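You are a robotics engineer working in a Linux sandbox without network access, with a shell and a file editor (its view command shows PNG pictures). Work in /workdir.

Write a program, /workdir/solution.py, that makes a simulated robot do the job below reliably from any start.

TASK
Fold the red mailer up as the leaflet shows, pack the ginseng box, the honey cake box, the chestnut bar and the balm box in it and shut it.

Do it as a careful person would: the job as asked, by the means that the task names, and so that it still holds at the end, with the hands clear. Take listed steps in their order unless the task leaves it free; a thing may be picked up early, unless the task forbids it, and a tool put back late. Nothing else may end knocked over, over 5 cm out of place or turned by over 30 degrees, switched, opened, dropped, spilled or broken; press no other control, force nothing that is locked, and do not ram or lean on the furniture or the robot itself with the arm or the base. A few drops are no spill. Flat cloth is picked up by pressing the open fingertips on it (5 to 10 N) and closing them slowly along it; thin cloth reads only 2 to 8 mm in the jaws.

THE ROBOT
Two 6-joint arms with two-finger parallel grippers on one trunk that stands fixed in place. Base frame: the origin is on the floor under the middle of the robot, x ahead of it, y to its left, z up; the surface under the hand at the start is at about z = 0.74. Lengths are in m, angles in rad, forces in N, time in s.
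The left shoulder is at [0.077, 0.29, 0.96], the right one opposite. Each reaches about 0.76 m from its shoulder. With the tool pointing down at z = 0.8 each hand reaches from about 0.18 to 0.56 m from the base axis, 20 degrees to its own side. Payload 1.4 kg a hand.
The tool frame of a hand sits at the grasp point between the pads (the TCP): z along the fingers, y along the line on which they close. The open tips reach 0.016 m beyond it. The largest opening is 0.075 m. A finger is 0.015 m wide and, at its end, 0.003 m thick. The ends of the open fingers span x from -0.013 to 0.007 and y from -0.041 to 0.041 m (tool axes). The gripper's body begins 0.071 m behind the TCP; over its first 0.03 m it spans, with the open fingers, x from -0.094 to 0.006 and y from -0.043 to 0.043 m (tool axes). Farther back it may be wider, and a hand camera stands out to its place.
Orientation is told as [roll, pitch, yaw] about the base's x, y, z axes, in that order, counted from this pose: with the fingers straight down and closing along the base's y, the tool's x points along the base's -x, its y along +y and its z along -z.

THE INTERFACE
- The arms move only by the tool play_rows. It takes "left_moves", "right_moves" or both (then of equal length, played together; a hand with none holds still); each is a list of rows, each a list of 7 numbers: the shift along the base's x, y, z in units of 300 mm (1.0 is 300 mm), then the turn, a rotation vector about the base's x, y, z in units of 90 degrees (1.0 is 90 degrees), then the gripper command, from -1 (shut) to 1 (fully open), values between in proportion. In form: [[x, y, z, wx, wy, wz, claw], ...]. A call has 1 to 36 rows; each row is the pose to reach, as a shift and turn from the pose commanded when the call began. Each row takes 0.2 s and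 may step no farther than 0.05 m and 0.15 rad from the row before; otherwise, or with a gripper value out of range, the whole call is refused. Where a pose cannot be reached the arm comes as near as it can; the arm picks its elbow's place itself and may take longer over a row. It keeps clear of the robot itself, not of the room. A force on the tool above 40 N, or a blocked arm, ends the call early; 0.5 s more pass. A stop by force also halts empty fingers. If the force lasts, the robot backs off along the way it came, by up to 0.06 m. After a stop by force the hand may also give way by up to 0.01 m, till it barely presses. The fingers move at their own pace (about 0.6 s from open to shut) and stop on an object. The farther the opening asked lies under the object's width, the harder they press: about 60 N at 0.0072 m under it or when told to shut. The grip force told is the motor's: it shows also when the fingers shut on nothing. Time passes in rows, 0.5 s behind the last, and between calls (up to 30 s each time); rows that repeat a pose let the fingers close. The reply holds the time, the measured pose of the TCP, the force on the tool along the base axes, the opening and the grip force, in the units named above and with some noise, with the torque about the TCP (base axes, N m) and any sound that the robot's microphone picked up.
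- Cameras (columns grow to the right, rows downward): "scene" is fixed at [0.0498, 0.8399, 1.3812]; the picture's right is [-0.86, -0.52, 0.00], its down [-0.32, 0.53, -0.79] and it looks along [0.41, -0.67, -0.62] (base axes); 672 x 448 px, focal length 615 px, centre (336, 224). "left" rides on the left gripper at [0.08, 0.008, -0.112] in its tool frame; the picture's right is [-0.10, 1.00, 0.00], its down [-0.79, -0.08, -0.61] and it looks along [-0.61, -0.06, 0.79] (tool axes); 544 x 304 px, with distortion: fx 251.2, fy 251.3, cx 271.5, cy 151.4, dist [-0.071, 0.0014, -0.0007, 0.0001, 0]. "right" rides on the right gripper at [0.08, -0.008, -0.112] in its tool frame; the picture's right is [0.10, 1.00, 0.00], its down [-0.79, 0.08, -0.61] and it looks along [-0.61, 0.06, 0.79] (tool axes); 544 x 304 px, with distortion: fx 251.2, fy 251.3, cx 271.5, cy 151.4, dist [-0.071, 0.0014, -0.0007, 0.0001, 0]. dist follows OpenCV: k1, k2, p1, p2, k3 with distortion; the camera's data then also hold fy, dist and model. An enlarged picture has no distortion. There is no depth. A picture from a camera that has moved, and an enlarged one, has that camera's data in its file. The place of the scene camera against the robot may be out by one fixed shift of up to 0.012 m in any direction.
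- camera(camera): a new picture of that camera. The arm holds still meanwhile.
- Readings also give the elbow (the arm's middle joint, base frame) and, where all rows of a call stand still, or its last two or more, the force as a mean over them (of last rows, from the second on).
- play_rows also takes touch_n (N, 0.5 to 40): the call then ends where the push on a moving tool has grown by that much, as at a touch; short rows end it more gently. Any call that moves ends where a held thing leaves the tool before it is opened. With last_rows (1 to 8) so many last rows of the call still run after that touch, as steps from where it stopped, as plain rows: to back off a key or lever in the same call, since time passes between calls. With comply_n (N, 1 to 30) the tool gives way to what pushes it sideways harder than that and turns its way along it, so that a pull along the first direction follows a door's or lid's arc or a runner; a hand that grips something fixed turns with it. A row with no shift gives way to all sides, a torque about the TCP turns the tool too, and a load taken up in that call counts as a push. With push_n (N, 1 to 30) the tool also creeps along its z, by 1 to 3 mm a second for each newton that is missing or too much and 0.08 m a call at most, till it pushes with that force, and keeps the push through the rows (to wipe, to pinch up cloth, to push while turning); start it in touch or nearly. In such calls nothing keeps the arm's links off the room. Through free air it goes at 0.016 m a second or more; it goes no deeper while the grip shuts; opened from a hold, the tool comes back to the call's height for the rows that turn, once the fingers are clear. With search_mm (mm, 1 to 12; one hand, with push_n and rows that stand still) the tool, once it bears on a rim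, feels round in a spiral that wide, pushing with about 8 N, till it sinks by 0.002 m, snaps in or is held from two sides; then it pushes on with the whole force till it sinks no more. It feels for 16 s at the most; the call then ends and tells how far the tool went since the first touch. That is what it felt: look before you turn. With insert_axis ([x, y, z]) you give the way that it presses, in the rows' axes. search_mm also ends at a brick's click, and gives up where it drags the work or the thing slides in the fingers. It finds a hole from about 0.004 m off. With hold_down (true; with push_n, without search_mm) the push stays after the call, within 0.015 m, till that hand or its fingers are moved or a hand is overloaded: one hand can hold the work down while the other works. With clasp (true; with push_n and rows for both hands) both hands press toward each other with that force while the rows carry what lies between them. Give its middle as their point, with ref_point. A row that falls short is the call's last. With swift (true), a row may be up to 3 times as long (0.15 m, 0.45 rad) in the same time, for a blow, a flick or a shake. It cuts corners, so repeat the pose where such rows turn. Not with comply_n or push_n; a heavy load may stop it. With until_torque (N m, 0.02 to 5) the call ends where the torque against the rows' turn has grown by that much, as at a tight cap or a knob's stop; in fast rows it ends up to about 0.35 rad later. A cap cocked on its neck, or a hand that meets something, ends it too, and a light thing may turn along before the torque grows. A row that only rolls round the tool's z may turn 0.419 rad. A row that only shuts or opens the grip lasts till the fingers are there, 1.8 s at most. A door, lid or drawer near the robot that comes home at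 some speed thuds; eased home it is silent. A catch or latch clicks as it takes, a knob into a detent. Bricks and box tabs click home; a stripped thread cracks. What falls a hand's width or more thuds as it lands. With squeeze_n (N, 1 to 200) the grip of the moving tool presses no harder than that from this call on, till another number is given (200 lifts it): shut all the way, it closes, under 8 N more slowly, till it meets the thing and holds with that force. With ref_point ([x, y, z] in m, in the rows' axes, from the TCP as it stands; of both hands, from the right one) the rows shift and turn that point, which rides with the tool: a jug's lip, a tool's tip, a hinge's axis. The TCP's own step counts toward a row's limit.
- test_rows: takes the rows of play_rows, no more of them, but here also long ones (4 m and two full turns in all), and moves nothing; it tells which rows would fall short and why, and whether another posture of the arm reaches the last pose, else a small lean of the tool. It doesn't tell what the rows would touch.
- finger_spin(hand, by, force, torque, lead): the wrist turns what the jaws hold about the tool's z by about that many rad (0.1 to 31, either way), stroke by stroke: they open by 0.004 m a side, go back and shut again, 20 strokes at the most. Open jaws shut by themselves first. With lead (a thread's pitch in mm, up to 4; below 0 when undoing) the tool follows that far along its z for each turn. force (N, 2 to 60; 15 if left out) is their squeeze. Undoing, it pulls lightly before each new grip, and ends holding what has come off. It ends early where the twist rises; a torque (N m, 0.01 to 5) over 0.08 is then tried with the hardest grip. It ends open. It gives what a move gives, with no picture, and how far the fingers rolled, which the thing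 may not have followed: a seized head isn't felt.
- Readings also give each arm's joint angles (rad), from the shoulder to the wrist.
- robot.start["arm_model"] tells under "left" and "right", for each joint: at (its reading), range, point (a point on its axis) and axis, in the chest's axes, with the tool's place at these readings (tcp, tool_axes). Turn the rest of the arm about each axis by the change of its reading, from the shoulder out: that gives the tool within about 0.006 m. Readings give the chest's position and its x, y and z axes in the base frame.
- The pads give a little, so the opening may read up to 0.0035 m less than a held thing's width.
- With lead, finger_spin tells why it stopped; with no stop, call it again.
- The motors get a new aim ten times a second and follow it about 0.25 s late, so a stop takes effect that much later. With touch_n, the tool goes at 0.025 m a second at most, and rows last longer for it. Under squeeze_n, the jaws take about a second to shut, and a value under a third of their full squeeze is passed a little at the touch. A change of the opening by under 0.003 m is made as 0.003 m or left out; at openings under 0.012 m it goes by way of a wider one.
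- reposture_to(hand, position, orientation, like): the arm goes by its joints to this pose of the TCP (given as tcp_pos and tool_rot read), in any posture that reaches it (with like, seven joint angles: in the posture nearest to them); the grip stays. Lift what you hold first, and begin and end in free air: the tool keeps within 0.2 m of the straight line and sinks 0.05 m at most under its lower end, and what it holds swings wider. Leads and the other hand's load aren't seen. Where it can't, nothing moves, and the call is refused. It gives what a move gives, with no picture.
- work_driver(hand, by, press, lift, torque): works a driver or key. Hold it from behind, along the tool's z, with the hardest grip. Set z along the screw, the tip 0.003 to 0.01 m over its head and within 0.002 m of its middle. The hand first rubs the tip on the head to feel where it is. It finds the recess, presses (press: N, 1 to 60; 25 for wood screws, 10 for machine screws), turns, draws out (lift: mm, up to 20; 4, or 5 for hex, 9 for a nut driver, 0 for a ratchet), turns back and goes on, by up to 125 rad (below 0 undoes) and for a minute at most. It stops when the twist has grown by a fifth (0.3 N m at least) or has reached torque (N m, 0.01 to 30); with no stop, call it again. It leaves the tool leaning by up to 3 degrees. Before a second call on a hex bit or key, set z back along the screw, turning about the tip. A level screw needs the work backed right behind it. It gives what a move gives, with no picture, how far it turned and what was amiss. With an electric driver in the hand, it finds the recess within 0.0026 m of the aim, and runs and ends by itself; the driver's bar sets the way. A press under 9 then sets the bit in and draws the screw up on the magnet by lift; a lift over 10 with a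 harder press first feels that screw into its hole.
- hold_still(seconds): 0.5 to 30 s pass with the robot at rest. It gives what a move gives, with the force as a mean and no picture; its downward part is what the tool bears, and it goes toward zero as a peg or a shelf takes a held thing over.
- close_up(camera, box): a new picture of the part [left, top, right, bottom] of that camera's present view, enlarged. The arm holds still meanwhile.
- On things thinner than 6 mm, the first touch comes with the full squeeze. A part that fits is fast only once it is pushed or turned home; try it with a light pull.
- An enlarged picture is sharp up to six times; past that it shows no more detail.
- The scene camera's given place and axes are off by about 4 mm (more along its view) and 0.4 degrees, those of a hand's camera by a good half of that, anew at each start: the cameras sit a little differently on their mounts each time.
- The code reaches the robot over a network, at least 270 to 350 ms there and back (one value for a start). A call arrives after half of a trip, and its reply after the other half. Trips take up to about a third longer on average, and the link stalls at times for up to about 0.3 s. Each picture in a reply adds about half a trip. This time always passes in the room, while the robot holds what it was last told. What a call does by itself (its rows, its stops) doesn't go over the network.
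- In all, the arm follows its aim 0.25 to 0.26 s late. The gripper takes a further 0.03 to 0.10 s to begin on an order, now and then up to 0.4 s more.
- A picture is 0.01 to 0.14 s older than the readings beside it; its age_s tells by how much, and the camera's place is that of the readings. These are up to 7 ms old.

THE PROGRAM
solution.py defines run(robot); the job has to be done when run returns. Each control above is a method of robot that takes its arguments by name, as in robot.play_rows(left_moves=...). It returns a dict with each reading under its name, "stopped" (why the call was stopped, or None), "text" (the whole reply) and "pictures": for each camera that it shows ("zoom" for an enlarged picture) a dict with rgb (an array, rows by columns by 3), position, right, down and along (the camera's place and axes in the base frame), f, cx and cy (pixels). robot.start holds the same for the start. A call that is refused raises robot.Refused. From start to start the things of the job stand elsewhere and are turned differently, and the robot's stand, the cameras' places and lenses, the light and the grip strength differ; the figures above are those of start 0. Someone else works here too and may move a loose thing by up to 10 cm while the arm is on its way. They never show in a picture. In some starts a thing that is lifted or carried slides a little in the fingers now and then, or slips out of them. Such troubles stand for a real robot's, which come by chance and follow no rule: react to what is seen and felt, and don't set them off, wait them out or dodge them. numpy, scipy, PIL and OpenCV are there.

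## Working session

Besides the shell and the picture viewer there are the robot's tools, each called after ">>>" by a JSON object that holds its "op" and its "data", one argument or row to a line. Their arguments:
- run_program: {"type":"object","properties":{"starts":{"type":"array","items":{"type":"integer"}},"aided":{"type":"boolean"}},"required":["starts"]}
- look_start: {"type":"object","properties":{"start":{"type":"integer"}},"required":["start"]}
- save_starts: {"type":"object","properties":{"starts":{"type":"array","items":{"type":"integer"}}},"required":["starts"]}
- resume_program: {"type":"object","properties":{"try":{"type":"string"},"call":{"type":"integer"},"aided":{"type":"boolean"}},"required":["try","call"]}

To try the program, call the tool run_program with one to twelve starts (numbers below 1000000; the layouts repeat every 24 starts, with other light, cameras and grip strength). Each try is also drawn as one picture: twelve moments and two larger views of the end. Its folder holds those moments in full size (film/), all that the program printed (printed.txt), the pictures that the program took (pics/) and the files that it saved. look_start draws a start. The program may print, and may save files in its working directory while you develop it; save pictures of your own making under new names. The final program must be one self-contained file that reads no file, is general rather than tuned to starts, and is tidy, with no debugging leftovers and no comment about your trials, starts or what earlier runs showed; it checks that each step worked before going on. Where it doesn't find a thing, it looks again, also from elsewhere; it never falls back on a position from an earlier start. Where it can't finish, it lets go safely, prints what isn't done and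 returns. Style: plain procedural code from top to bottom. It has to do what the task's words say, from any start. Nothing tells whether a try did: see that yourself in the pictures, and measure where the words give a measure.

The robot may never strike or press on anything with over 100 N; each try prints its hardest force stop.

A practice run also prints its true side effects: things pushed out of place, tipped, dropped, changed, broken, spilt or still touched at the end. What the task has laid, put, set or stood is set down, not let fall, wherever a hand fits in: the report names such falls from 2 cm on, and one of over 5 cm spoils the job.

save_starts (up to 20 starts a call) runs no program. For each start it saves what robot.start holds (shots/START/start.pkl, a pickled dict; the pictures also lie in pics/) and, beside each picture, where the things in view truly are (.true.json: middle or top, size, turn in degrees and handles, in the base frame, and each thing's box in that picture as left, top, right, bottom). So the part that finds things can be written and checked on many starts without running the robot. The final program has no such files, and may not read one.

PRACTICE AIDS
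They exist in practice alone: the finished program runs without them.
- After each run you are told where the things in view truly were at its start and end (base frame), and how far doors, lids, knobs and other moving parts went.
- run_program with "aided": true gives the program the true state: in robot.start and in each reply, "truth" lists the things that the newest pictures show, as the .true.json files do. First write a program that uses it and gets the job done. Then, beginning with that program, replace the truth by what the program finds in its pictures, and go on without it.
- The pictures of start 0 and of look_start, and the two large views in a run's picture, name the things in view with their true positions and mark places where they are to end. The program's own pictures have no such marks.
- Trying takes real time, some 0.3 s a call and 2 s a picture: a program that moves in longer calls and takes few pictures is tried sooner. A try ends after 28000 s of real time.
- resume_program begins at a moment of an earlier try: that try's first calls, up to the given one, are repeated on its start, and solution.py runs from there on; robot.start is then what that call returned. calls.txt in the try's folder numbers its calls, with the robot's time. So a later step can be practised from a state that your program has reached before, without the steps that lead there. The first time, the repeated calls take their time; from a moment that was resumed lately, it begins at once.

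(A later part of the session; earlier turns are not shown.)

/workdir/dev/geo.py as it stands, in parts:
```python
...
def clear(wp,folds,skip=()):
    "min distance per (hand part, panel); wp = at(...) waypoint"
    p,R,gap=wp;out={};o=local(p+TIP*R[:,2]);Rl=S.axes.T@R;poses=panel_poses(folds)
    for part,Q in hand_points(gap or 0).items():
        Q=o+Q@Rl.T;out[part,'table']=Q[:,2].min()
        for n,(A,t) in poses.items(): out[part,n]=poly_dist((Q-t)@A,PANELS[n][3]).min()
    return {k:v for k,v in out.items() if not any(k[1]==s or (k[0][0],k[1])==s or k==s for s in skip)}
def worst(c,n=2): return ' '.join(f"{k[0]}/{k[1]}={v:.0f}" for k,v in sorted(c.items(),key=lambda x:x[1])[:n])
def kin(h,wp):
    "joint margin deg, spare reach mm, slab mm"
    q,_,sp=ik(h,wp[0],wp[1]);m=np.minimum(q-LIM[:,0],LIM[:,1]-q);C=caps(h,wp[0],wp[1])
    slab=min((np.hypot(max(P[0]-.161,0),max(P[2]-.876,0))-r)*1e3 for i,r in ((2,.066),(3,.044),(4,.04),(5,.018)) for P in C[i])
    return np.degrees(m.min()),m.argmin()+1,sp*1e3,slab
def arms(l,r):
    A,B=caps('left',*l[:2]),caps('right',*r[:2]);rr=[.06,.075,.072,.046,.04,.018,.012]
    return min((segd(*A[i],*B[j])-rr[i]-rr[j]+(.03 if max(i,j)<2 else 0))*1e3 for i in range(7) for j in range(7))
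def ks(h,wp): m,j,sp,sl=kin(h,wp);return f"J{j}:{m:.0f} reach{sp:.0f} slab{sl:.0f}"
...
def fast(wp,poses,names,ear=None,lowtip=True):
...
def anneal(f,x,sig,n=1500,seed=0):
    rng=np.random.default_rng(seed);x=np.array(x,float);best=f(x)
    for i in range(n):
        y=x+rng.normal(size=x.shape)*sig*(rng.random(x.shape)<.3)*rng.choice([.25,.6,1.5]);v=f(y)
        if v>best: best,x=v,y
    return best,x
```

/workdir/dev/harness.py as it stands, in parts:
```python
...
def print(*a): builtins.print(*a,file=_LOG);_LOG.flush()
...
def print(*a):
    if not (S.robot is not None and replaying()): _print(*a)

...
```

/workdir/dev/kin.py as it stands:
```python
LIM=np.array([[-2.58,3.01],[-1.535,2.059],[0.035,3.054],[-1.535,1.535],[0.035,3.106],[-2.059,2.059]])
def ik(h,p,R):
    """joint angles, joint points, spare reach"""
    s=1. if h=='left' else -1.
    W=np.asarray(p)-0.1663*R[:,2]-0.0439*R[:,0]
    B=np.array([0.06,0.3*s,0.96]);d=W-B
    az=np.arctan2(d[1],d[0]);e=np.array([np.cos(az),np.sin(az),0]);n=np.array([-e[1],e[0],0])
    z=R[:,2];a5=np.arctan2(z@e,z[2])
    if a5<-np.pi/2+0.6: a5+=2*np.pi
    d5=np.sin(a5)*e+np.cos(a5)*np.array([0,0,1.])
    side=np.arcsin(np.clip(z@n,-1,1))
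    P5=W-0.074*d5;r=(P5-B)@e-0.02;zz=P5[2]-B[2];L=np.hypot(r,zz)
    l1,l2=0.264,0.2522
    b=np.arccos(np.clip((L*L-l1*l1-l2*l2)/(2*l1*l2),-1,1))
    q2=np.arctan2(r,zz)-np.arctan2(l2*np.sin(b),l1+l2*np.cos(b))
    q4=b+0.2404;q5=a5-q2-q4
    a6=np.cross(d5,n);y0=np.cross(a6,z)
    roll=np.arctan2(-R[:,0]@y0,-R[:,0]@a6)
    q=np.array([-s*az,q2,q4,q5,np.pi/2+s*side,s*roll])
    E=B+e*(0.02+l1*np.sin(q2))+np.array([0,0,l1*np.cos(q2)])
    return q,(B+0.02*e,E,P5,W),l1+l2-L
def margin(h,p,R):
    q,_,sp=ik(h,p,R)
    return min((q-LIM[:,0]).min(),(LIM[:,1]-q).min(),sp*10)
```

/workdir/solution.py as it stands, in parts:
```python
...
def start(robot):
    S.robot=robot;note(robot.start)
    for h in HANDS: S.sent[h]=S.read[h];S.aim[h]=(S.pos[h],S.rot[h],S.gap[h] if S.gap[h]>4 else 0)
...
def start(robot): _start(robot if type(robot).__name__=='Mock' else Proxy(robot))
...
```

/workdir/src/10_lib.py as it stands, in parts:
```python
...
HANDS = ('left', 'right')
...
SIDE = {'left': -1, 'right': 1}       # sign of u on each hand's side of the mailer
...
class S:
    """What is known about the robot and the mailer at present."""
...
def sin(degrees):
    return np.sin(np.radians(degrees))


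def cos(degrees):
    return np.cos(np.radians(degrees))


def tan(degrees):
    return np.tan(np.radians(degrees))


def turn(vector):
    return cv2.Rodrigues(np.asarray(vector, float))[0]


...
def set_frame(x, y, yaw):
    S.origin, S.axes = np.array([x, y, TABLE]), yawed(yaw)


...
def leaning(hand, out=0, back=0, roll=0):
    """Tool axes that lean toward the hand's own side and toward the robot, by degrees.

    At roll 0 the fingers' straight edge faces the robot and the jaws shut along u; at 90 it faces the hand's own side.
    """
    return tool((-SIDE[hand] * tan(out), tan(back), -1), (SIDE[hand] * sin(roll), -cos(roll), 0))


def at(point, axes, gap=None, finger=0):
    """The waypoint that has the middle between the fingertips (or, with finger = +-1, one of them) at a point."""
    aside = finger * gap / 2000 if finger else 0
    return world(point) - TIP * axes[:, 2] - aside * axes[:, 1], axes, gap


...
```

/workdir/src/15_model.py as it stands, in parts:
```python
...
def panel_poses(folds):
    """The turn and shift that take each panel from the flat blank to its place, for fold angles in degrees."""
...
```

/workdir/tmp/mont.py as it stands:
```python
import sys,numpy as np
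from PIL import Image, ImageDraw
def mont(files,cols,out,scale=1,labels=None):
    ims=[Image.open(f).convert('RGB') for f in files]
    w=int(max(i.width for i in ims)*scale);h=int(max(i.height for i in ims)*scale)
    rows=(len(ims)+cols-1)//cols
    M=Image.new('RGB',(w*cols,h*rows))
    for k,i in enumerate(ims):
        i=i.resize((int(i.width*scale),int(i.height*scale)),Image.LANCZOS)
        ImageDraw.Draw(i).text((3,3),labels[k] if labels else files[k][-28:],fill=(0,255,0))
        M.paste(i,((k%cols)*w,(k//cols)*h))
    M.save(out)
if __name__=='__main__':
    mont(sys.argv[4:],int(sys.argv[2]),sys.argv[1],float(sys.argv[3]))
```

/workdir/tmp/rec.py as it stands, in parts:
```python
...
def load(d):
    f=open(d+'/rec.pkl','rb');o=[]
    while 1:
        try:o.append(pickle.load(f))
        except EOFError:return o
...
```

View /workdir/start0/pics/000_scene.png

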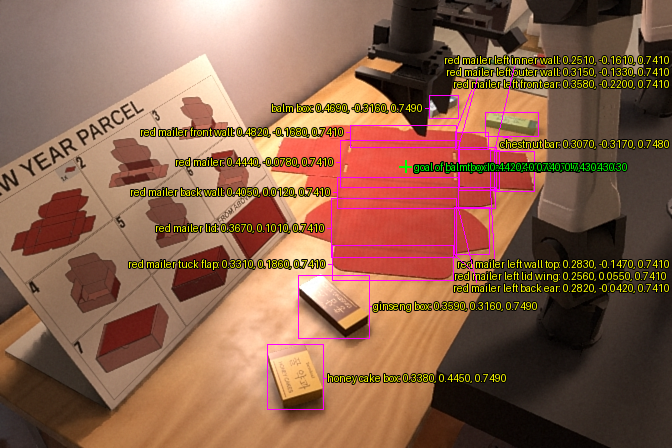

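```bash
cd /workdir && ls pics tmp | head -120; ls runs/049_start9/film; cat dev/coll.py; cat tmp/kv.py; cat tmp/v0.py; python3 - <<'E'
import json
t=json.load(open('/workdir/shots/9/pics/000_scene.true.json'))
print(json.dumps(t)[:3500])
E
```

```text
pics:

tmp:
30_fold_046.py
comp.py
fitcoll.py
flat.npy
free.pkl
kv.py
l.sh
log.txt
m1.png
m2.png
m3.png
mont.py
o0.txt
o1
o1.txt
o2
o3
o4
old.py
rec.py
rect.py
t.py
t2.py
t3.py
t4.py
t5.py
top.py
ts.py
v0.py
v1.py
v2.py
v3.py
v4.py
v5.py
00_409s.png
01_432s.png
02_432s.png
03_456s.png
04_480s.png
05_496s.png
06_496s.png
07_523s.png
08_552s.png
09_578s.png
10_578s.png
11_580s.png
def segd(a,b,c,d):
    u,v,w=b-a,d-c,a-c;A,B,C,D,E=u@u,u@v,v@v,u@w,v@w
    s=np.clip((B*E-C*D)/max(A*C-B*B,1e-12),0,1);t=np.clip((B*s+E)/max(C,1e-12),0,1);s=np.clip((B*t-D)/max(A,1e-12),0,1)
    return np.linalg.norm(w+s*u-t*v)
def caps(h,p,R):
    q,(B,E,P5,W),_=ik(h,p,R);x,y,z=R.T
    return [(B,E),(E,P5),(P5,W),(W,W+0.05*z),(p-0.1*z-0.07*x,p-0.1*z-0.01*x),(p-0.118*z+0.04*x,p-0.118*z+0.08*x),(p-0.06*z-0.02*x,p+0.005*z)]
import sys,pickle,glob,numpy as np
from PIL import Image, ImageDraw
def km(files,cols,out,scale=1.0):
    ks=[pickle.load(open(f,'rb')) for f in files]
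    ims=[Image.fromarray(k['pic']['rgb']) for k in ks]
    w=int(max(i.width for i in ims)*scale);h=int(max(i.height for i in ims)*scale)
    rows=(len(ims)+cols-1)//cols
    M=Image.new('RGB',(w*cols,h*rows))
    for n,i in enumerate(ims):
        s=min(w/i.width,h/i.height)
        i=i.resize((int(i.width*s),int(i.height*s)),Image.LANCZOS)
        ImageDraw.Draw(i).text((3,3),files[n].split('/')[-1][:-4],fill=(0,255,0))
        M.paste(i,((n%cols)*w,(n//cols)*h))
    M.save(out)
if __name__=='__main__':
    d=sorted(glob.glob('/workdir/runs/*'))[-1] if sys.argv[1]=='.' else glob.glob('/workdir/runs/'+sys.argv[1]+'*')[0]
    fs=[]
    for p in sys.argv[4:] or ['']: fs+=sorted(glob.glob(d+'/[kv]*'+p+'*.pkl'))
    km(fs,int(sys.argv[2]),'/workdir/tmp/m1.png',float(sys.argv[3]))
import glob,pickle,json
for f in sorted(glob.glob('/workdir/src/[12]*.py')): exec(open(f).read())
np.set_printoptions(precision=2,suppress=True,linewidth=200)
def proj(c,P):
    P=np.asarray(P,float);d=P-c['position'];x=d@c['right'];y=d@c['down'];z=d@c['along'];x=x/z;y=y/z
    if 'dist' in c:
        k1,k2,p1,p2,k3=c['dist'];r2=x*x+y*y;g=1+k1*r2+k2*r2*r2+k3*r2**3
        x,y=x*g+2*p1*x*y+p2*(r2+2*x*x),y*g+p1*(r2+2*y*y)+2*p2*x*y
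    return np.stack([c['cx']+c['f']*x,c['cy']+c.get('fy',c['f'])*y],-1)
def K(run,pat): return [pickle.load(open(f,'rb')) for f in sorted(glob.glob(f'/workdir/runs/{run}/k*{pat}*.pkl'))]
def truth(i,cam='scene'): return {t['name']:t for t in json.load(open(f'/workdir/shots/{i}/pics/000_{cam}.true.json'))['things']}
from PIL import Image
import sys,time
def kview(k):
    note(k['r']);cam={'l':'left','r':'right'}.get(k['tag'][0],'scene') if 'cam' not in k else k['cam'];v=as_view(cam,k['pic']);v['tag']=k['tag'];return v
def draw(v,eye=None,folds={}):
    im=v['rgb'].copy()
    for n,(f,p,nn) in silhouette(v,eye or eye_of(camera_pose(v)),folds).items():
        for q in p: cv2.circle(im,(int(round(q[0])),int(round(q[1]))),1,(0,255,255),-1)
    return im
def mont(ims,cols,sc,out='/workdir/tmp/m1.png'):
    w,h=int(max(i.shape[1] for i in ims)*sc),int(max(i.shape[0] for i in ims)*sc);M=Image.new('RGB',(w*cols,h*((len(ims)+cols-1)//cols)))
    for i,a in enumerate(ims): M.paste(Image.fromarray(a).resize((int(a.shape[1]*sc),int(a.shape[0]*sc)),Image.LANCZOS),(i%cols*w,i//cols*h))
    M.save(out)
def reset(): S.errors={'left': np.zeros(18), 'right': np.zeros(18), 'scene': np.zeros(6)};S.doubt=None
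{"time_s": 0.0, "things": [{"name": "red mailer", "centre": [0.415, -0.005, 0.741], "size": [0.216, 0.133, 0.003], "yaw": -101.0, "tilt": 0, "foot_top_z": [0.74, 0.743], "box": [358, 170, 501, 267]}, {"name": "ginseng box", "centre": [0.297, 0.29, 0.749], "size": [0.105, 0.042, 0.018], "yaw": 129.0, "tilt": 0, "foot_top_z": [0.74, 0.758], "box": [392, 331, 443, 411]}, {"name": "red mailer inside", "top": [0.419, -0.006, 0.743], "size": [0.172, 0.106], "yaw": -101.0}, {"name": "honey cake box", "centre": [0.5, 0.316, 0.749], "size": [0.075, 0.05, 0.018], "yaw": 163.0, "tilt": 0, "foot_top_z": [0.74, 0.758], "box": [244, 290, 306, 348]}, {"name": "chestnut bar", "centre": [0.397, -0.38, 0.748], "size": [0.1, 0.034, 0.017], "yaw": -159.0, "tilt": 0, "foot_top_z": [0.74, 0.757], "box": [493, 99, 545, 120]}, {"name": "balm box", "centre": [0.519, -0.28, 0.749], "size": [0.085, 0.036, 0.018], "yaw": -86.0, "tilt": 0, "foot_top_z": [0.74, 0.758], "box": [438, 99, 459, 115]}, {"name": "red mailer left front ear", "centre": [0.345, 0.145, 0.741], "handles": [[0.354, 0.169, 0.741]], "moves": "turns", "axis": [0.98, -0.19, 0.0], "pivot": [0.338, 0.116, 0.741], "now": -0.0, "shut_open": [90.0, 0.0], "box": [403, 267, 459, 305]}, {"name": "red mailer left wall top", "centre": [0.448, 0.166, 0.741], "moves": "turns", "axis": [0.98, -0.19, 0.0], "pivot": [0.447, 0.163, 0.741], "now": 0.0, "shut_open": [90.0, 0.0], "box": [330, 247, 396, 291]}, {"name": "red mailer left outer wall", "centre": [0.441, 0.132, 0.741], "moves": "turns", "axis": [0.98, -0.19, 0.0], "pivot": [0.435, 0.101, 0.741], "now": 0.0, "shut_open": [90.0, 0.0], "box": [330, 226, 424, 291]}, {"name": "red mailer left inner wall", "centre": [0.454, 0.2, 0.741], "handles": [[0.459, 0.223, 0.741]], "moves": "turns", "axis":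 [0.98, -0.19, 0.0], "pivot": [0.449, 0.17, 0.741], "now": 0.0, "shut_open": [90.0, 0.0], "box": [303, 249, 394, 315]}, {"name": "red mailer right front ear", "centre": [0.295, -0.12, 0.741], "handles": [[0.294, -0.144, 0.741]], "moves": "turns", "axis": [-0.98, 0.19, 0.0], "pivot": [0.298, -0.09, 0.741], "now": -0.0, "shut_open": [90.0, 0.0], "box": [501, 184, 541, 216]}, {"name": "red mailer right wall top", "centre": [0.382, -0.177, 0.741], "moves": "turns", "axis": [-0.98, 0.19, 0.0], "pivot": [0.383, -0.174, 0.741], "now": 0.0, "shut_open": [90.0, 0.0], "box": [458, 151, 520, 181]}, {"name": "red mailer right outer wall", "centre": [0.389, -0.143, 0.741], "moves": "turns", "axis": [-0.98, 0.19, 0.0], "pivot": [0.395, -0.112, 0.741], "now": 0.0, "shut_open": [90.0, 0.0], "box": [446, 151, 520, 199]}, {"name": "red mailer right inner wall", "centre": [0.376, -0.211, 0.741], "handles": [[0.371, -0.234, 0.741]], "moves": "turns", "axis": [-0.98, 0.19, 0.0], "pivot": [0.382, -0.18, 0.741], "now": 0.0, "shut_open": [90.0, 0.0], "box": [460, 138, 536, 179]}, {"name": "red mailer front wall", "centre": [0.319, 0.013, 0.741], "moves": "turns", "axis": [0.19, 0.98, 0.0], "pivot": [0.35, 0.007, 0.741], "now": 0.0, "shut_open": [90.0, 0.0], "box": [425, 200, 532, 287]}, {"name": "red mailer left back ear", "centre": [0.535, 0.109, 0.741], "handles": [[0.536, 0.134, 0.741]], "moves": "turns", "axis": [0.98, -0.19, 0.0], "pivot": [0.532, 0.079, 0.741], "now": 0.0, "shut_open": [90.0, 0.0], "box": [312, 209, 357, 244]}]}
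```

```bash
cd /workdir && cat > tmp/leaf.py <<'E'
import pickle,numpy as np,cv2,glob
from PIL import Image
# best leaflet views
ims=[]
for s in (15,8,2,12):
    st=pickle.load(open(f'shots/{s}/start.pkl','rb'))
    ims.append(st['pictures']['scene']['rgb'])
M=np.vstack([np.hstack(ims[:2]),np.hstack(ims[2:])]);Image.fromarray(M).save('tmp/m2.png')
E
python3 tmp/leaf.py; python3 tmp/kv.py 049 2 1.0 right v265; grep -l -i "leaf" runs/*/solution.py | head; ls runs/00[3-6]*/ | head -60
```

```text
runs/003_start18/:
calls.txt
film
film.png
pics
printed.txt
solution.py

runs/004_start14/:
calls.txt
film
film.png
pics
printed.txt
solution.py

runs/005_start14/:
calls.txt
film
film.png
k001_side.pkl
k002_side2.pkl
k003_front.pkl
k004_front2.pkl
k005_front3.pkl
k006_shutleft.pkl
k007_p0left.pkl
k008_p0z.pkl
k009_p1left.pkl
k010_p1z.pkl
k011_p2left.pkl
k012_p2z.pkl
k013_p3left.pkl
k014_p3z.pkl
k015_p4left.pkl
k016_p4z.pkl
k017_p5left.pkl
k018_p5z.pkl
k019_p6left.pkl
k020_p6z.pkl
log.txt
pics
printed.txt
solution.py

runs/006_start14/:
calls.txt
film
film.png
log.txt
pics
printed.txt
solution.py
```

View /workdir/tmp/m1.png

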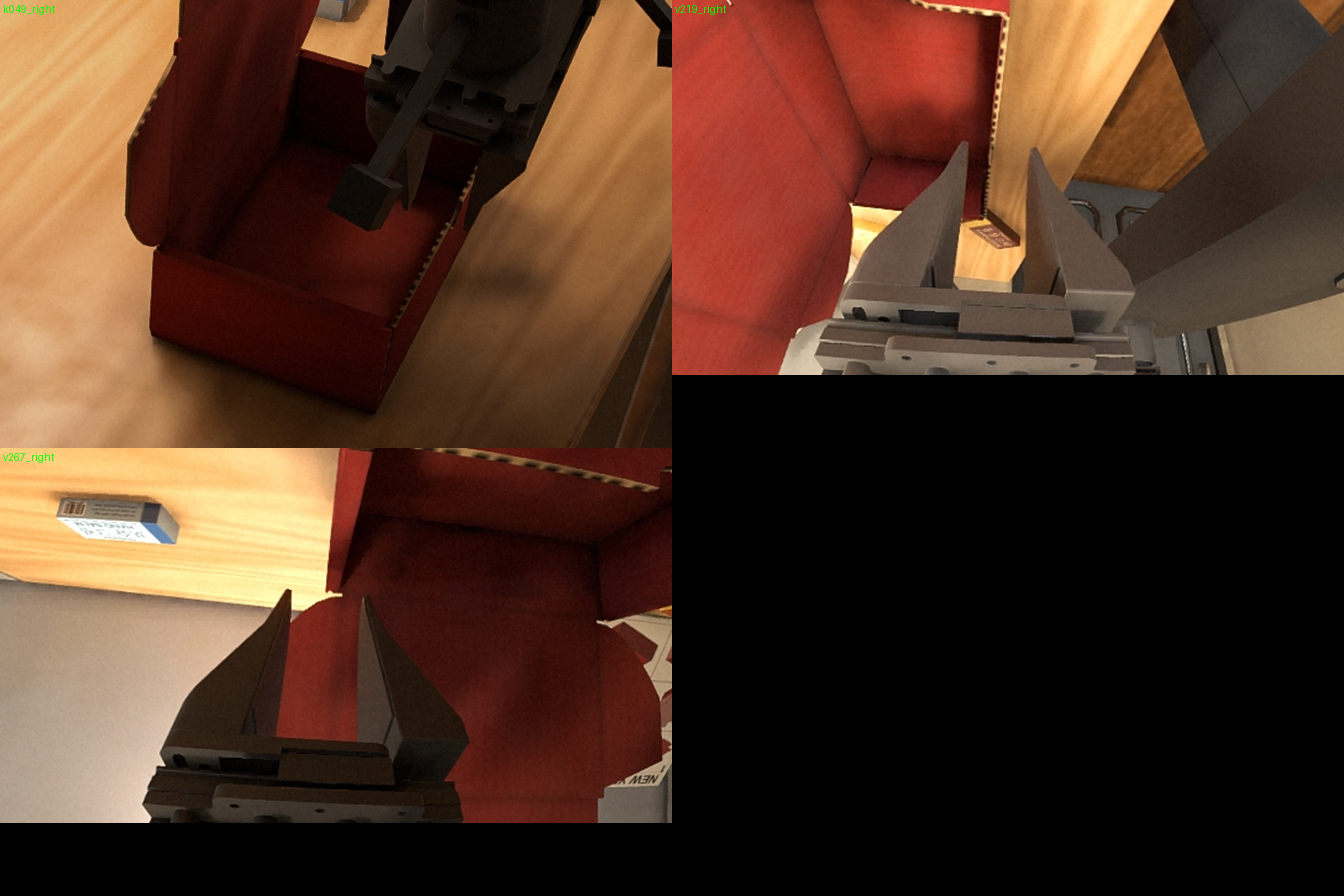

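```bash
cd /workdir && ls runs/003_start18/pics runs/004_start14/pics; cat runs/003_start18/calls.txt | head -20; cat runs/004_start14/calls.txt | head -20; python3 - <<'E'
import json
for s in (9,0):
  t=json.load(open(f'/workdir/shots/{s}/pics/000_scene.true.json'))['things']
  for x in t:
    if 'goal' in x['name'] or 'lid' in x['name'] or 'flap' in x['name'] or not x['name'].startswith('red'): print(x)
E
```

```text
runs/003_start18/pics:
000_left.json
000_left.png
000_right.json
000_right.png
000_scene.json
000_scene.png
001_zoom.json
001_zoom.png
002_zoom.json
002_zoom.png
003_zoom.json
003_zoom.png
004_zoom.json
004_zoom.png
005_zoom.json
005_zoom.png
006_zoom.json
006_zoom.png
007_zoom.json
007_zoom.png

runs/004_start14/pics:
000_left.json
000_left.png
000_right.json
000_right.png
000_scene.json
000_scene.png
016_left.json
016_left.png
1 0.2 s close_up
2 0.6 s close_up
3 1.2 s close_up
4 1.9 s close_up
5 2.3 s close_up
6 2.8 s close_up
7 3.3 s close_up
1 1.5 s play_rows
2 3.4 s hold_still
3 4.6 s play_rows
4 5.8 s play_rows
5 7.1 s play_rows
6 8.3 s play_rows
7 9.6 s play_rows
8 10.6 s play_rows
9 11.6 s play_rows
10 12.7 s play_rows
11 13.7 s play_rows
12 14.8 s play_rows
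13 15.8 s play_rows
14 16.1 s camera
15 16.6 s test_rows
16 18.9 s play_rows
17 21.8 s play_rows
18 22.9 s play_rows
19 24.1 s play_rows
{'name': 'ginseng box', 'centre': [0.297, 0.29, 0.749], 'size': [0.105, 0.042, 0.018], 'yaw': 129.0, 'tilt': 0, 'foot_top_z': [0.74, 0.758], 'box': [392, 331, 443, 411]}
{'name': 'honey cake box', 'centre': [0.5, 0.316, 0.749], 'size': [0.075, 0.05, 0.018], 'yaw': 163.0, 'tilt': 0, 'foot_top_z': [0.74, 0.758], 'box': [244, 290, 306, 348]}
{'name': 'chestnut bar', 'centre': [0.397, -0.38, 0.748], 'size': [0.1, 0.034, 0.017], 'yaw': -159.0, 'tilt': 0, 'foot_top_z': [0.74, 0.757], 'box': [493, 99, 545, 120]}
{'name': 'balm box', 'centre': [0.519, -0.28, 0.749], 'size': [0.085, 0.036, 0.018], 'yaw': -86.0, 'tilt': 0, 'foot_top_z': [0.74, 0.758], 'box': [438, 99, 459, 115]}
{'name': 'ginseng box', 'centre': [0.359, 0.316, 0.749], 'size': [0.105, 0.042, 0.018], 'yaw': -20.0, 'tilt': 0, 'foot_top_z': [0.74, 0.758], 'box': [298, 275, 369, 338]}
{'name': 'honey cake box', 'centre': [0.338, 0.445, 0.749], 'size': [0.075, 0.05, 0.018], 'yaw': 140.0, 'tilt': 0, 'foot_top_z': [0.74, 0.758], 'box': [267, 344, 323, 409]}
{'name': 'chestnut bar', 'centre': [0.307, -0.317, 0.748], 'size': [0.1, 0.034, 0.017], 'yaw': 8.0, 'tilt': 0, 'foot_top_z': [0.74, 0.757], 'box': [485, 112, 538, 136]}
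{'name': 'balm box', 'centre': [0.469, -0.316, 0.749], 'size': [0.085, 0.036, 0.018], 'yaw': 74.0, 'tilt': 0, 'foot_top_z': [0.74, 0.758], 'box': [429, 95, 458, 118]}
{'name': 'red mailer tuck flap', 'centre': [0.331, 0.186, 0.741], 'handles': [[0.323, 0.204, 0.741]], 'moves': 'turns', 'axis': [0.92, 0.39, 0.0], 'pivot': [0.342, 0.16, 0.741], 'now': -0.0, 'shut_open': [90.0, 0.0], 'box': [332, 245, 453, 280]}
{'name': 'red mailer lid', 'centre': [0.367, 0.101, 0.741], 'moves': 'turns', 'axis': [0.92, 0.39, 0.0], 'pivot': [0.393, 0.041, 0.741], 'now': 0.0, 'shut_open': [90.0, 0.0], 'box': [331, 198, 456, 257]}
{'name': 'red mailer left lid wing', 'centre': [0.256, 0.055, 0.741], 'handles': [[0.229, 0.059, 0.741]], 'moves': 'turns', 'axis': [-0.39, 0.92, 0.0], 'pivot': [0.279, 0.061, 0.741], 'now': 0.0, 'shut_open': [90.0, 0.0], 'box': [454, 207, 489, 254]}
```

```bash
cd /workdir && python3 tmp/mont.py tmp/m1.png 2 0.8 runs/003_start18/pics/00[1-4]_zoom.png; head -c 600 start0/pics/000_scene.true.json 2>/dev/null; ls start0 start0/pics
```

```text
start0:
pics

start0/pics:
000_left.json
000_left.png
000_right.json
000_right.png
000_scene.json
000_scene.png
```

View /workdir/tmp/m1.png

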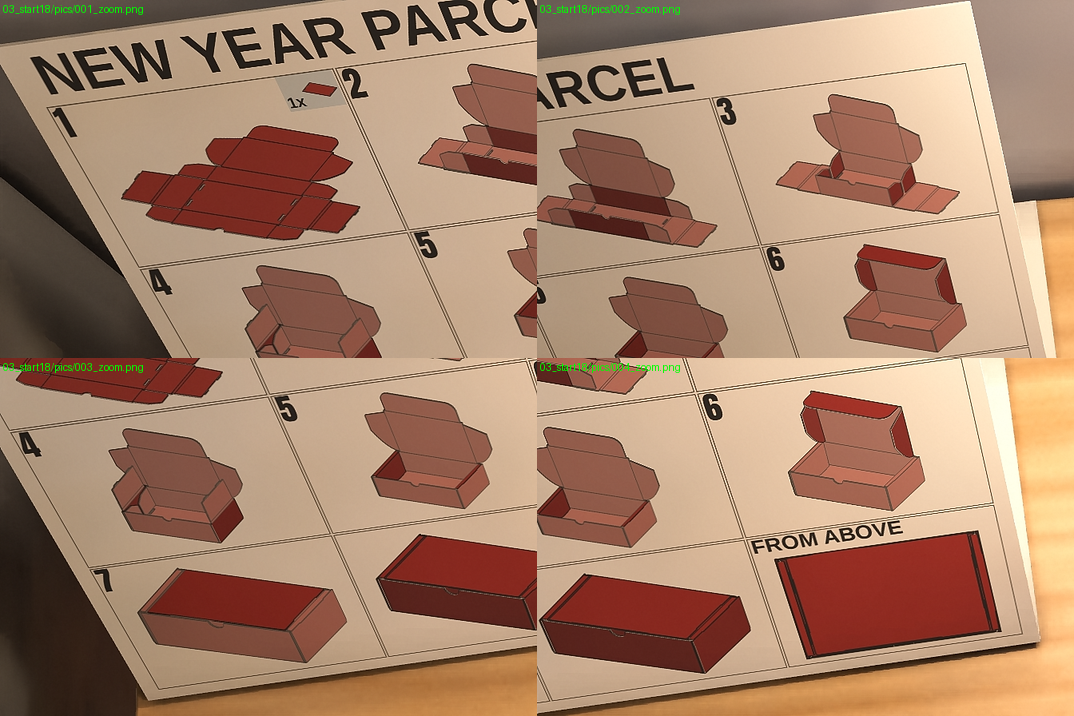

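```bash
cd /workdir
cat > tmp/t6.py <<'E'
exec(open('/workdir/dev/geo.py').read())
import sys,time
BOX={'front':89,'back':89,**{h+e:90 for h in HANDS for e in(' front ear',' back ear',' outer',' top',' inner')}}
set_frame(.39,0,-90)
print('pack')
for hand,u,w in (('left',-14,50),('left',-69,42),('left',-64,42),('right',40,36),('right',75,34),('right',68,34)):
  for tilt in (0,6,12,16):
    for lean in (22,28):
      R=leaning(hand,-tilt,lean,0);c=[clear(at((u-SIDE[hand]*tan(tilt)*(z-11)*k,4,z),R,w+3),BOX,('base','table')) for z,k in((11,0),(30,0),(60,0))]
      print(hand,u,tilt,lean,worst(c[0],3),'|',worst(c[1],1),ks(hand,at((u,4,11),R,w)))
print('flap pinch')
for x0 in (.38,.41):
 set_frame(x0,0,-90)
 for out in (35,50,60,70):
  for u in (60,):
    s=''
    for b in (0,40,60,75,90,105):
        Rb=turn(S.axes[:,0]*np.radians(b));R=Rb@leaning('right',out,0,90);wp=at((u,66.5-26*sin(b),194+26*cos(b)),R,3)
        m,j,sp,sl=kin('right',wp);s+=f" | {b}: J{j}:{m:.0f} r{sp:.0f} s{sl:.0f} a{arms(at((-62,-68,42),leaning('left',21,0,90),0),wp):.0f}"
    print(x0,out,s)
E
python3 tmp/t6.py
```

```text
pack
left -14 0 22 s+/lid=3 s-/lid=3 body/lid=9 | s+/lid=3 J4:65 reach135 slab91
left -14 0 28 s+/lid=14 s-/lid=14 body/lid=21 | s+/lid=14 J5:69 reach155 slab81
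left -14 6 22 s-/lid=2 s+/lid=3 body/lid=8 | s-/lid=3 J4:57 reach116 slab91
left -14 6 28 s-/lid=14 s+/lid=14 body/lid=21 | s-/lid=14 J5:64 reach135 slab82
left -14 12 22 s-/lid=2 s+/lid=2 body/lid=8 | s-/lid=2 J4:49 reach95 slab91
left -14 12 28 s-/lid=13 s+/lid=13 body/lid=20 | s-/lid=13 J4:57 reach114 slab82
left -14 16 22 s-/lid=1 s+/lid=1 body/lid=7 | s-/lid=1 J4:43 reach81 slab92
left -14 16 28 s-/lid=12 s+/lid=12 body/lid=19 | s-/lid=12 J4:51 reach100 slab83
left -69 0 22 s+/left inner=-1 s+/left top=-1 s+/left front ear=-1 | s+/left top=-1 J3:65 reach172 slab91
left -69 0 28 s+/left top=-1 s+/left inner=-1 s+/left front ear=-1 | s+/left inner=-1 J3:59 reach193 slab81
left -69 6 22 s+/left inner=-1 s+/left top=-1 s-/lid=2 | s-/lid=3 J4:65 reach155 slab91
left -69 6 28 s+/left inner=-1 s+/left top=1 s+/left front ear=2 | s+/left inner=2 J3:64 reach176 slab82
left -69 12 22 s-/lid=2 s+/lid=2 s+/left top=5 | s-/lid=2 J4:58 reach136 slab91
left -69 12 28 s+/left inner=4 s+/left top=4 f+/left inner=5 | f+/left inner=5 J5:61 reach157 slab82
left -69 16 22 s-/lid=1 s+/lid=1 f+/left inner=6 | s-/lid=1 J4:53 reach123 slab92
left -69 16 28 f+/left inner=6 s+/left top=8 s+/left inner=8 | f+/left inner=6 J5:58 reach143 slab83
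left -64 0 22 s+/left inner=-1 s+/left top=0 s+/left front ear=3 | s+/lid=3 J3:66 reach169 slab91
left -64 0 28 s+/left top=-1 s+/left inner=-1 s+/left front ear=2 | s+/left inner=3 J3:60 reach190 slab81
left -64 6 22 s-/lid=2 s+/lid=3 s+/left wing=3 | s-/lid=3 J4:64 reach151 slab91
left -64 6 28 s+/left inner=3 s+/left top=4 s+/left front ear=7 | s+/left inner=7 J3:65 reach172 slab82
left -64 12 22 s-/lid=2 s+/lid=2 body/lid=8 | s-/lid=2 J4:57 reach133 slab91
left -64 12 28 s+/left inner=9 s+/left top=9 f+/left inner=10 | f+/left inner=10 J5:61 reach153 slab82
left -64 16 22 s-/lid=1 s+/lid=1 body/lid=7 | s-/lid=1 J4:52 reach119 slab92
left -64 16 28 f+/left inner=11 s-/lid=12 s+/lid=12 | f+/left inner=11 J5:58 reach140 slab83
right 40 0 22 s+/lid=3 s-/lid=3 body/lid=9 | s+/lid=3 J4:68 reach153 slab91
right 40 0 28 s+/lid=14 s-/lid=14 body/lid=21 | s+/lid=14 J3:64 reach173 slab81
right 40 6 22 s+/lid=2 s-/lid=3 body/lid=8 | s+/lid=3 J4:61 reach135 slab91
right 40 6 28 s+/lid=14 s-/lid=14 body/lid=21 | s+/lid=14 J5:65 reach155 slab82
right 40 12 22 s+/lid=2 s-/lid=2 body/lid=8 | s+/lid=2 J4:53 reach115 slab91
right 40 12 28 s+/lid=13 s-/lid=13 body/lid=20 | s+/lid=13 J5:61 reach135 slab82
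right 40 16 22 s+/lid=1 s-/lid=1 body/lid=7 | s+/lid=1 J4:48 reach101 slab92
right 40 16 28 s+/lid=12 s-/lid=12 body/lid=19 | s+/lid=12 J4:56 reach121 slab83
right 75 0 22 s-/right inner=-1 s-/right top=-1 s-/right outer=-1 | s-/right top=-1 J3:64 reach176 slab91
right 75 0 28 s-/right inner=-1 s-/right outer=-1 s-/right top=-1 | s-/right inner=-1 J3:57 reach197 slab81
right 75 6 22 s-/right inner=-1 s-/right top=-1 s-/right front ear=2 | s-/right inner=2 J4:66 reach159 slab91
right 75 6 28 s-/right inner=-1 s-/right top=-1 s-/right front ear=-0 | s-/right top=0 J3:62 reach180 slab82
right 75 12 22 s+/lid=2 s-/lid=2 s-/right top=3 | s+/lid=2 J4:59 reach140 slab91
right 75 12 28 s-/right inner=2 s-/right top=2 f-/right inner=3 | f-/right inner=3 J5:61 reach161 slab82
right 75 16 22 s+/lid=1 s-/lid=1 f-/right inner=4 | s+/lid=1 J4:54 reach127 slab92
right 75 16 28 f-/right inner=4 s-/right inner=5 s-/right top=5 | f-/right inner=4 J5:59 reach148 slab83
right 68 0 22 s-/right inner=-1 s-/right top=0 s-/right front ear=3 | s+/lid=3 J3:65 reach171 slab91
right 68 0 28 s-/right top=-1 s-/right inner=-1 s-/right front ear=2 | s-/right inner=3 J3:59 reach193 slab81
right 68 6 22 s+/lid=2 s-/lid=3 s-/right wing=3 | s+/lid=3 J4:65 reach154 slab91
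right 68 6 28 s-/right inner=3 s-/right top=3 s-/right front ear=7 | s-/right top=7 J3:64 reach175 slab82
right 68 12 22 s+/lid=2 s-/lid=2 body/lid=8 | s+/lid=2 J4:58 reach136 slab91
right 68 12 28 s-/right inner=9 s-/right top=9 f-/right inner=10 | f-/right inner=10 J5:61 reach156 slab82
right 68 16 22 s+/lid=1 s-/lid=1 body/lid=7 | s+/lid=1 J4:53 reach122 slab92
right 68 16 28 f-/right inner=11 s+/lid=12 s-/lid=12 | f-/right inner=11 J5:58 reach143 slab83
flap pinch
0.38 35  | 0: J4:24 r62 s300 a115 | 40: J3:50 r225 s197 a59 | 60: J3:30 r303 s128 a49 | 75: J3:20 r345 s65 a45 | 90: J4:-11 r355 s-0 a32 | 105: J4:-39 r326 s-28 a32
0.38 50  | 0: J4:37 r93 s288 a121 | 40: J3:44 r248 s193 a93 | 60: J3:26 r318 s121 a83 | 75: J3:18 r355 s62 a74 | 90: J4:-12 r362 s8 a65 | 105: J4:-37 r337 s-14 a64
0.38 60  | 0: J5:31 r115 s279 a122 | 40: J3:41 r257 s185 a110 | 60: J3:26 r318 s115 a103 | 75: J4:18 r349 s64 a93 | 90: J4:-11 r354 s20 a85 | 105: J4:-33 r333 s3 a85
0.38 70  | 0: J5:21 r139 s273 a123 | 40: J5:30 r261 s173 a111 | 60: J3:28 r311 s113 a105 | 75: J4:15 r334 s71 a102 | 90: J4:-8 r338 s37 a100 | 105: J4:-27 r322 s26 a100
0.41 35  | 0: J4:18 r37 s326 a114 | 40: J6:52 r204 s216 a57 | 60: J3:35 r282 s142 a49 | 75: J3:25 r323 s75 a45 | 90: J4:-7 r333 s15 a32 | 105: J4:-33 r305 s-1 a32
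0.41 50  | 0: J4:32 r67 s316 a121 | 40: J6:49 r224 s213 a91 | 60: J3:32 r294 s134 a82 | 75: J4:23 r329 s76 a74 | 90: J4:-7 r336 s28 a65 | 105: J4:-31 r313 s14 a64
0.41 60  | 0: J5:31 r87 s308 a122 | 40: J5:42 r231 s203 a110 | 60: J3:33 r292 s132 a103 | 75: J4:21 r321 s81 a93 | 90: J4:-6 r327 s42 a85 | 105: J4:-27 r308 s32 a85
0.41 70  | 0: J5:21 r110 s301 a123 | 40: J5:29 r234 s193 a111 | 60: J5:32 r283 s133 a105 | 75: J4:19 r305 s92 a102 | 90: J4:-3 r310 s63 a100 | 105: J4:-21 r295 s55 a100
```

```bash
cd /workdir && cat > tmp/t5.py <<'E'
exec(open('/workdir/dev/geo.py').read())
import sys,time
BOX={'front':89,'back':89,**{h+e:90 for h in HANDS for e in(' front ear',' back ear',' outer',' top',' inner')},'left wing':90}
hand='right';side=1
K=[-25,0,45,90,125,165];A=[-25,0,20,45,70,90,110,125,145,165]
def pt(angle, radius=42, z=130, behind=7): return (side * (97.5 + radius * cos(angle) + behind * sin(angle)),(67.5 - radius * sin(angle) + behind * cos(angle)), z)
PS={a:[panel_poses({**BOX,'right wing':max(a,0)})] for a in A}
def f(x,show=False):
    s=[]
    for a in A:
        l=[np.interp(a,K,x[:,i]) for i in range(3)];set_frame(.39,0,-90);wp=at(pt(a),leaning(hand,*l),0)
        c,e=fast(wp,PS[a],('lid','flap','right top','front','left wing'),'right wing',False);m,j,sp,sl=kin(hand,wp)
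        ar=arms(at((-62,-68,42),leaning('left',21,0,90),0),wp) if a>80 else 99
        s.append(min(c+(12 if a>150 else 0),e*3+6,m*1.2,sp,sl,ar-25,30))
        if show: print(a,np.round(l),round(c),round(e),ks(hand,wp),round(ar))
    s=np.array(s);return -np.log(np.exp(-s/3).mean())*3-.01*np.abs(np.diff(x,axis=0)).sum()
init={0:[(58,8,10),(62,10,10),(56,16,10),(45,25,0),(25,50,0),(18,60,0)],1:[(55,0,90),(55,0,90),(55,10,90),(50,25,90),(35,35,90),(20,40,90)]}[int(sys.argv[1])]
t=time.time();b,x=anneal(f,init,np.array([4,5,12]),500);print(b,np.round(x).tolist(),time.time()-t);f(x,True)
E
(python3 tmp/t5.py 0 > tmp/o1 &  python3 tmp/t5.py 1 > tmp/o2; wait); cat tmp/o1 tmp/o2
```

```text
26.612808370738684 [[60.0, 13.0, 12.0], [68.0, 18.0, 14.0], [62.0, 18.0, 14.0], [53.0, 23.0, 4.0], [25.0, 57.0, 2.0], [24.0, 58.0, 1.0]] 33.2360053062439
-25 [60. 13. 12.] 34 11 J5:29 reach104 slab213 99
0 [68. 18. 14.] 37 6 J5:20 reach126 slab193 99
20 [65. 18. 14.] 38 8 J5:23 reach143 slab177 99
45 [62. 18. 14.] 37 12 J5:28 reach164 slab160 99
70 [57. 20.  8.] 36 17 J5:34 reach190 slab145 99
90 [53. 23.  4.] 32 20 J5:40 reach204 slab138 129
110 [37. 42.  2.] 35 18 J3:39 reach266 slab101 112
125 [25. 57.  2.] 86 16 J3:32 reach295 slab85 71
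145 [25. 57.  1.] 26 15 J3:35 reach283 slab93 59
165 [24. 58.  1.] 14 14 J3:38 reach271 slab105 52
26.651454321071135 [[56.0, -6.0, 66.0], [66.0, -11.0, 77.0], [63.0, -11.0, 90.0], [59.0, 27.0, 88.0], [60.0, 38.0, 81.0], [34.0, 44.0, 52.0]] 33.35946011543274
-25 [56. -6. 66.] 37 14 J4:27 reach61 slab258 99
0 [ 66. -11.  77.] 37 7 J5:22 reach71 slab248 99
20 [ 64. -11.  82.] 37 11 J5:24 reach91 slab247 99
45 [ 63. -11.  90.] 36 11 J5:25 reach118 slab250 99
70 [61. 10. 89.] 56 8 J5:30 reach201 slab203 99
90 [59. 27. 88.] 78 10 J5:39 reach263 slab163 129
110 [60. 33. 84.] 74 14 J3:36 reach278 slab146 117
125 [60. 38. 81.] 66 17 J3:34 reach285 slab135 106
145 [47. 41. 66.] 27 12 J3:40 reach263 slab152 75
165 [34. 44. 52.] 14 10 J3:47 reach235 slab161 51
```

```bash
cd /workdir && cat > tmp/t7.py <<'E'
exec(open('/workdir/dev/geo.py').read())
import sys,time
BOX={'front':89,'back':90,**{h+e:90 for h in HANDS for e in(' front ear',' back ear',' outer',' top',' inner',' wing')}}
x0=float(sys.argv[1]);set_frame(x0,0,-90)
def on(name,flat,F): A,t=panel_poses(F)[name];return A@flat+t
def Fo(th,b): return {**BOX,'lid':th,'flap':b}
# A = right on lid
cA=[(0,42),(20,42),(45,42),(58,113),(70,106),(90,90)];cB=[(45,42),(46,70),(50,95),(56,113),(64,110),(71,106)]
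def wA(th,l,u=35,s=50): return at(on('lid',np.array((u,129.5+s,-5)),Fo(th,0)),leaning('right',*l),0)
def wB(th,b,l,u=-20): return at(on('flap',np.array((u,259+34,-5)),Fo(th,b)),leaning('left',*l),0)
def f(x,show=False):
    s=[];A=lambda th:[np.interp(th,(0,45),x[:2,i]) for i in range(3)];B=lambda k:[np.interp(k,(90,175),x[2:,i]) for i in range(3)]
    for th,b in cA:
        wp=wA(th,A(th));ps=[panel_poses(Fo(th,b))];c,e=fast(wp,ps,('right top','right wing'),'lid',False);m,j,sp,sl=kin('right',wp)
        ar=arms(at((-62,-68,42),leaning('left',21,0,90),0),wp) if th<50 else 99
        s.append(min(c,e*3+6,m*1.2,sp,sl,ar-25,30))
        if show: print('A',th,np.round(A(th)),round(c),round(e),ks('right',wp),round(ar))
    for th,b in cB:
        wp=wB(th,b,B(th+b));ps=[panel_poses(Fo(th,b))];c,e=fast(wp,ps,('left top','lid'),'flap',False);c2,e2=fast(wp,ps,(),'front',False);m,j,sp,sl=kin('left',wp)
        ar=arms(wp,wA(th,A(th)))
        s.append(min(c,e*3+6,e2*2,m*1.2,sp,sl,ar-25,30))
        if show: print('B',th,b,np.round(B(th+b)),round(c),round(e),round(e2),ks('left',wp),round(ar))
    s=np.array(s);return -np.log(np.exp(-s/3).mean())*3-.003*np.abs(x[:,:2]).sum()
for init in ([(55,-10,0),(30,0,0),(25,15,0),(35,45,60)],[(45,-30,90),(30,0,90),(25,10,90),(30,40,90)]):
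    t=time.time();b,x=anneal(f,init,np.array([4,5,12]),350);print(b,np.round(x).tolist(),time.time()-t);f(x,True)
E
(python3 tmp/t7.py .39 > tmp/o3 &  python3 tmp/t7.py .42 > tmp/o4; wait); cat tmp/o3 tmp/o4
```

```text
21.869679341166297 [[58.0, -27.0, 16.0], [29.0, -8.0, -3.0], [1.0, 49.0, 93.0], [23.0, 43.0, 78.0]] 35.29387164115906
A 0 [ 58. -27.  16.] 17 5 J4:15 reach17 slab247 123
A 20 [ 45. -19.   8.] 25 10 J4:21 reach33 slab232 107
A 45 [29. -8. -3.] 41 16 J4:30 reach60 slab206 93
A 58 [29. -8. -3.] 45 19 J4:34 reach69 slab195 99
A 70 [29. -8. -3.] 48 22 J4:36 reach77 slab187 99
A 90 [29. -8. -3.] 45 19 J4:40 reach85 slab176 99
B 45 42 [ 1. 49. 93.] 32 15 99 J5:44 reach193 slab84 75
B 46 70 [ 8. 47. 88.] 30 25 92 J5:49 reach215 slab73 79
B 50 95 [15. 45. 83.] 30 26 70 J3:46 reach239 slab62 78
B 56 113 [21. 44. 79.] 23 20 50 J3:41 reach258 slab54 77
B 64 110 [23. 43. 78.] 21 18 35 J3:39 reach268 slab38 81
B 71 106 [23. 43. 78.] 20 17 24 J3:37 reach274 slab23 84
13.357737665681853 [[59.0, -34.0, 107.0], [26.0, -8.0, 42.0], [7.0, 21.0, 126.0], [21.0, 42.0, 84.0]] 34.483481884002686
A 0 [ 59. -34. 107.] 7 4 J4:11 reach29 slab304 123
A 20 [ 44. -23.  78.] 21 10 J4:16 reach29 slab268 108
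A 45 [26. -8. 42.] 47 17 J4:28 reach54 slab212 92
A 58 [26. -8. 42.] 50 21 J4:32 reach63 slab202 99
A 70 [26. -8. 42.] 51 22 J4:34 reach71 slab193 99
A 90 [26. -8. 42.] 50 23 J4:38 reach79 slab185 99
B 45 42 [  7.  21. 126.] 28 22 99 J4:47 reach163 slab117 52
B 46 70 [ 12.  28. 113.] 28 27 98 J3:58 reach194 slab101 70
B 50 95 [16. 35. 99.] 28 24 73 J3:49 reach227 slab85 92
B 56 113 [20. 41. 87.] 24 18 51 J3:43 reach252 slab58 86
B 64 110 [21. 42. 85.] 22 17 35 J3:40 reach263 slab38 88
B 71 106 [21. 42. 84.] 21 16 24 J3:38 reach269 slab22 90
18.283840696696174 [[54.0, -16.0, 11.0], [19.0, 2.0, 23.0], [12.0, 36.0, 11.0], [15.0, 50.0, 74.0]] 37.450844287872314
A 0 [ 54. -16.  11.] 12 3 J4:19 reach12 slab264 122
A 20 [38. -8. 16.] 24 8 J4:24 reach26 slab246 105
A 45 [19.  2. 23.] 47 16 J4:30 reach45 slab214 78
A 58 [19.  2. 23.] 53 20 J4:33 reach55 slab203 99
A 70 [19.  2. 23.] 57 23 J4:36 reach62 slab195 99
A 90 [19.  2. 23.] 57 25 J4:40 reach71 slab185 99
B 45 42 [12. 36. 11.] 29 19 99 J3:62 reach180 slab88 57
B 46 70 [12. 40. 30.] 28 26 93 J3:58 reach196 slab72 58
B 50 95 [14. 45. 52.] 25 27 69 J3:52 reach217 slab79 57
B 56 113 [14. 49. 69.] 22 22 49 J3:48 reach233 slab58 59
B 64 110 [15. 49. 73.] 22 21 34 J3:45 reach242 slab36 65
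B 71 106 [15. 50. 74.] 21 20 24 J3:44 reach247 slab21 69
12.146742090285466 [[61.0, -32.0, 101.0], [21.0, -2.0, 54.0], [4.0, 38.0, 115.0], [29.0, 46.0, 87.0]] 33.705984592437744
A 0 [ 61. -32. 101.] 6 4 J4:6 reach10 slab329 123
A 20 [ 44. -19.  80.] 15 9 J4:12 reach15 slab297 107
A 45 [21. -2. 54.] 51 15 J4:27 reach40 slab241 71
A 58 [21. -2. 54.] 54 20 J4:30 reach49 slab231 99
A 70 [21. -2. 54.] 56 23 J4:33 reach57 slab224 99
A 90 [21. -2. 54.] 55 24 J4:37 reach66 slab215 99
B 45 42 [  4.  38. 115.] 30 15 99 J5:57 reach175 slab112 41
B 46 70 [ 11.  40. 107.] 29 26 94 J3:55 reach207 slab95 64
B 50 95 [20. 43. 97.] 29 25 70 J3:46 reach241 slab75 89
B 56 113 [27. 45. 89.] 26 19 49 J3:39 reach266 slab58 86
B 64 110 [29. 46. 87.] 24 18 34 J3:36 reach277 slab41 88
B 71 106 [29. 46. 87.] 23 17 22 J3:35 reach283 slab26 90
```

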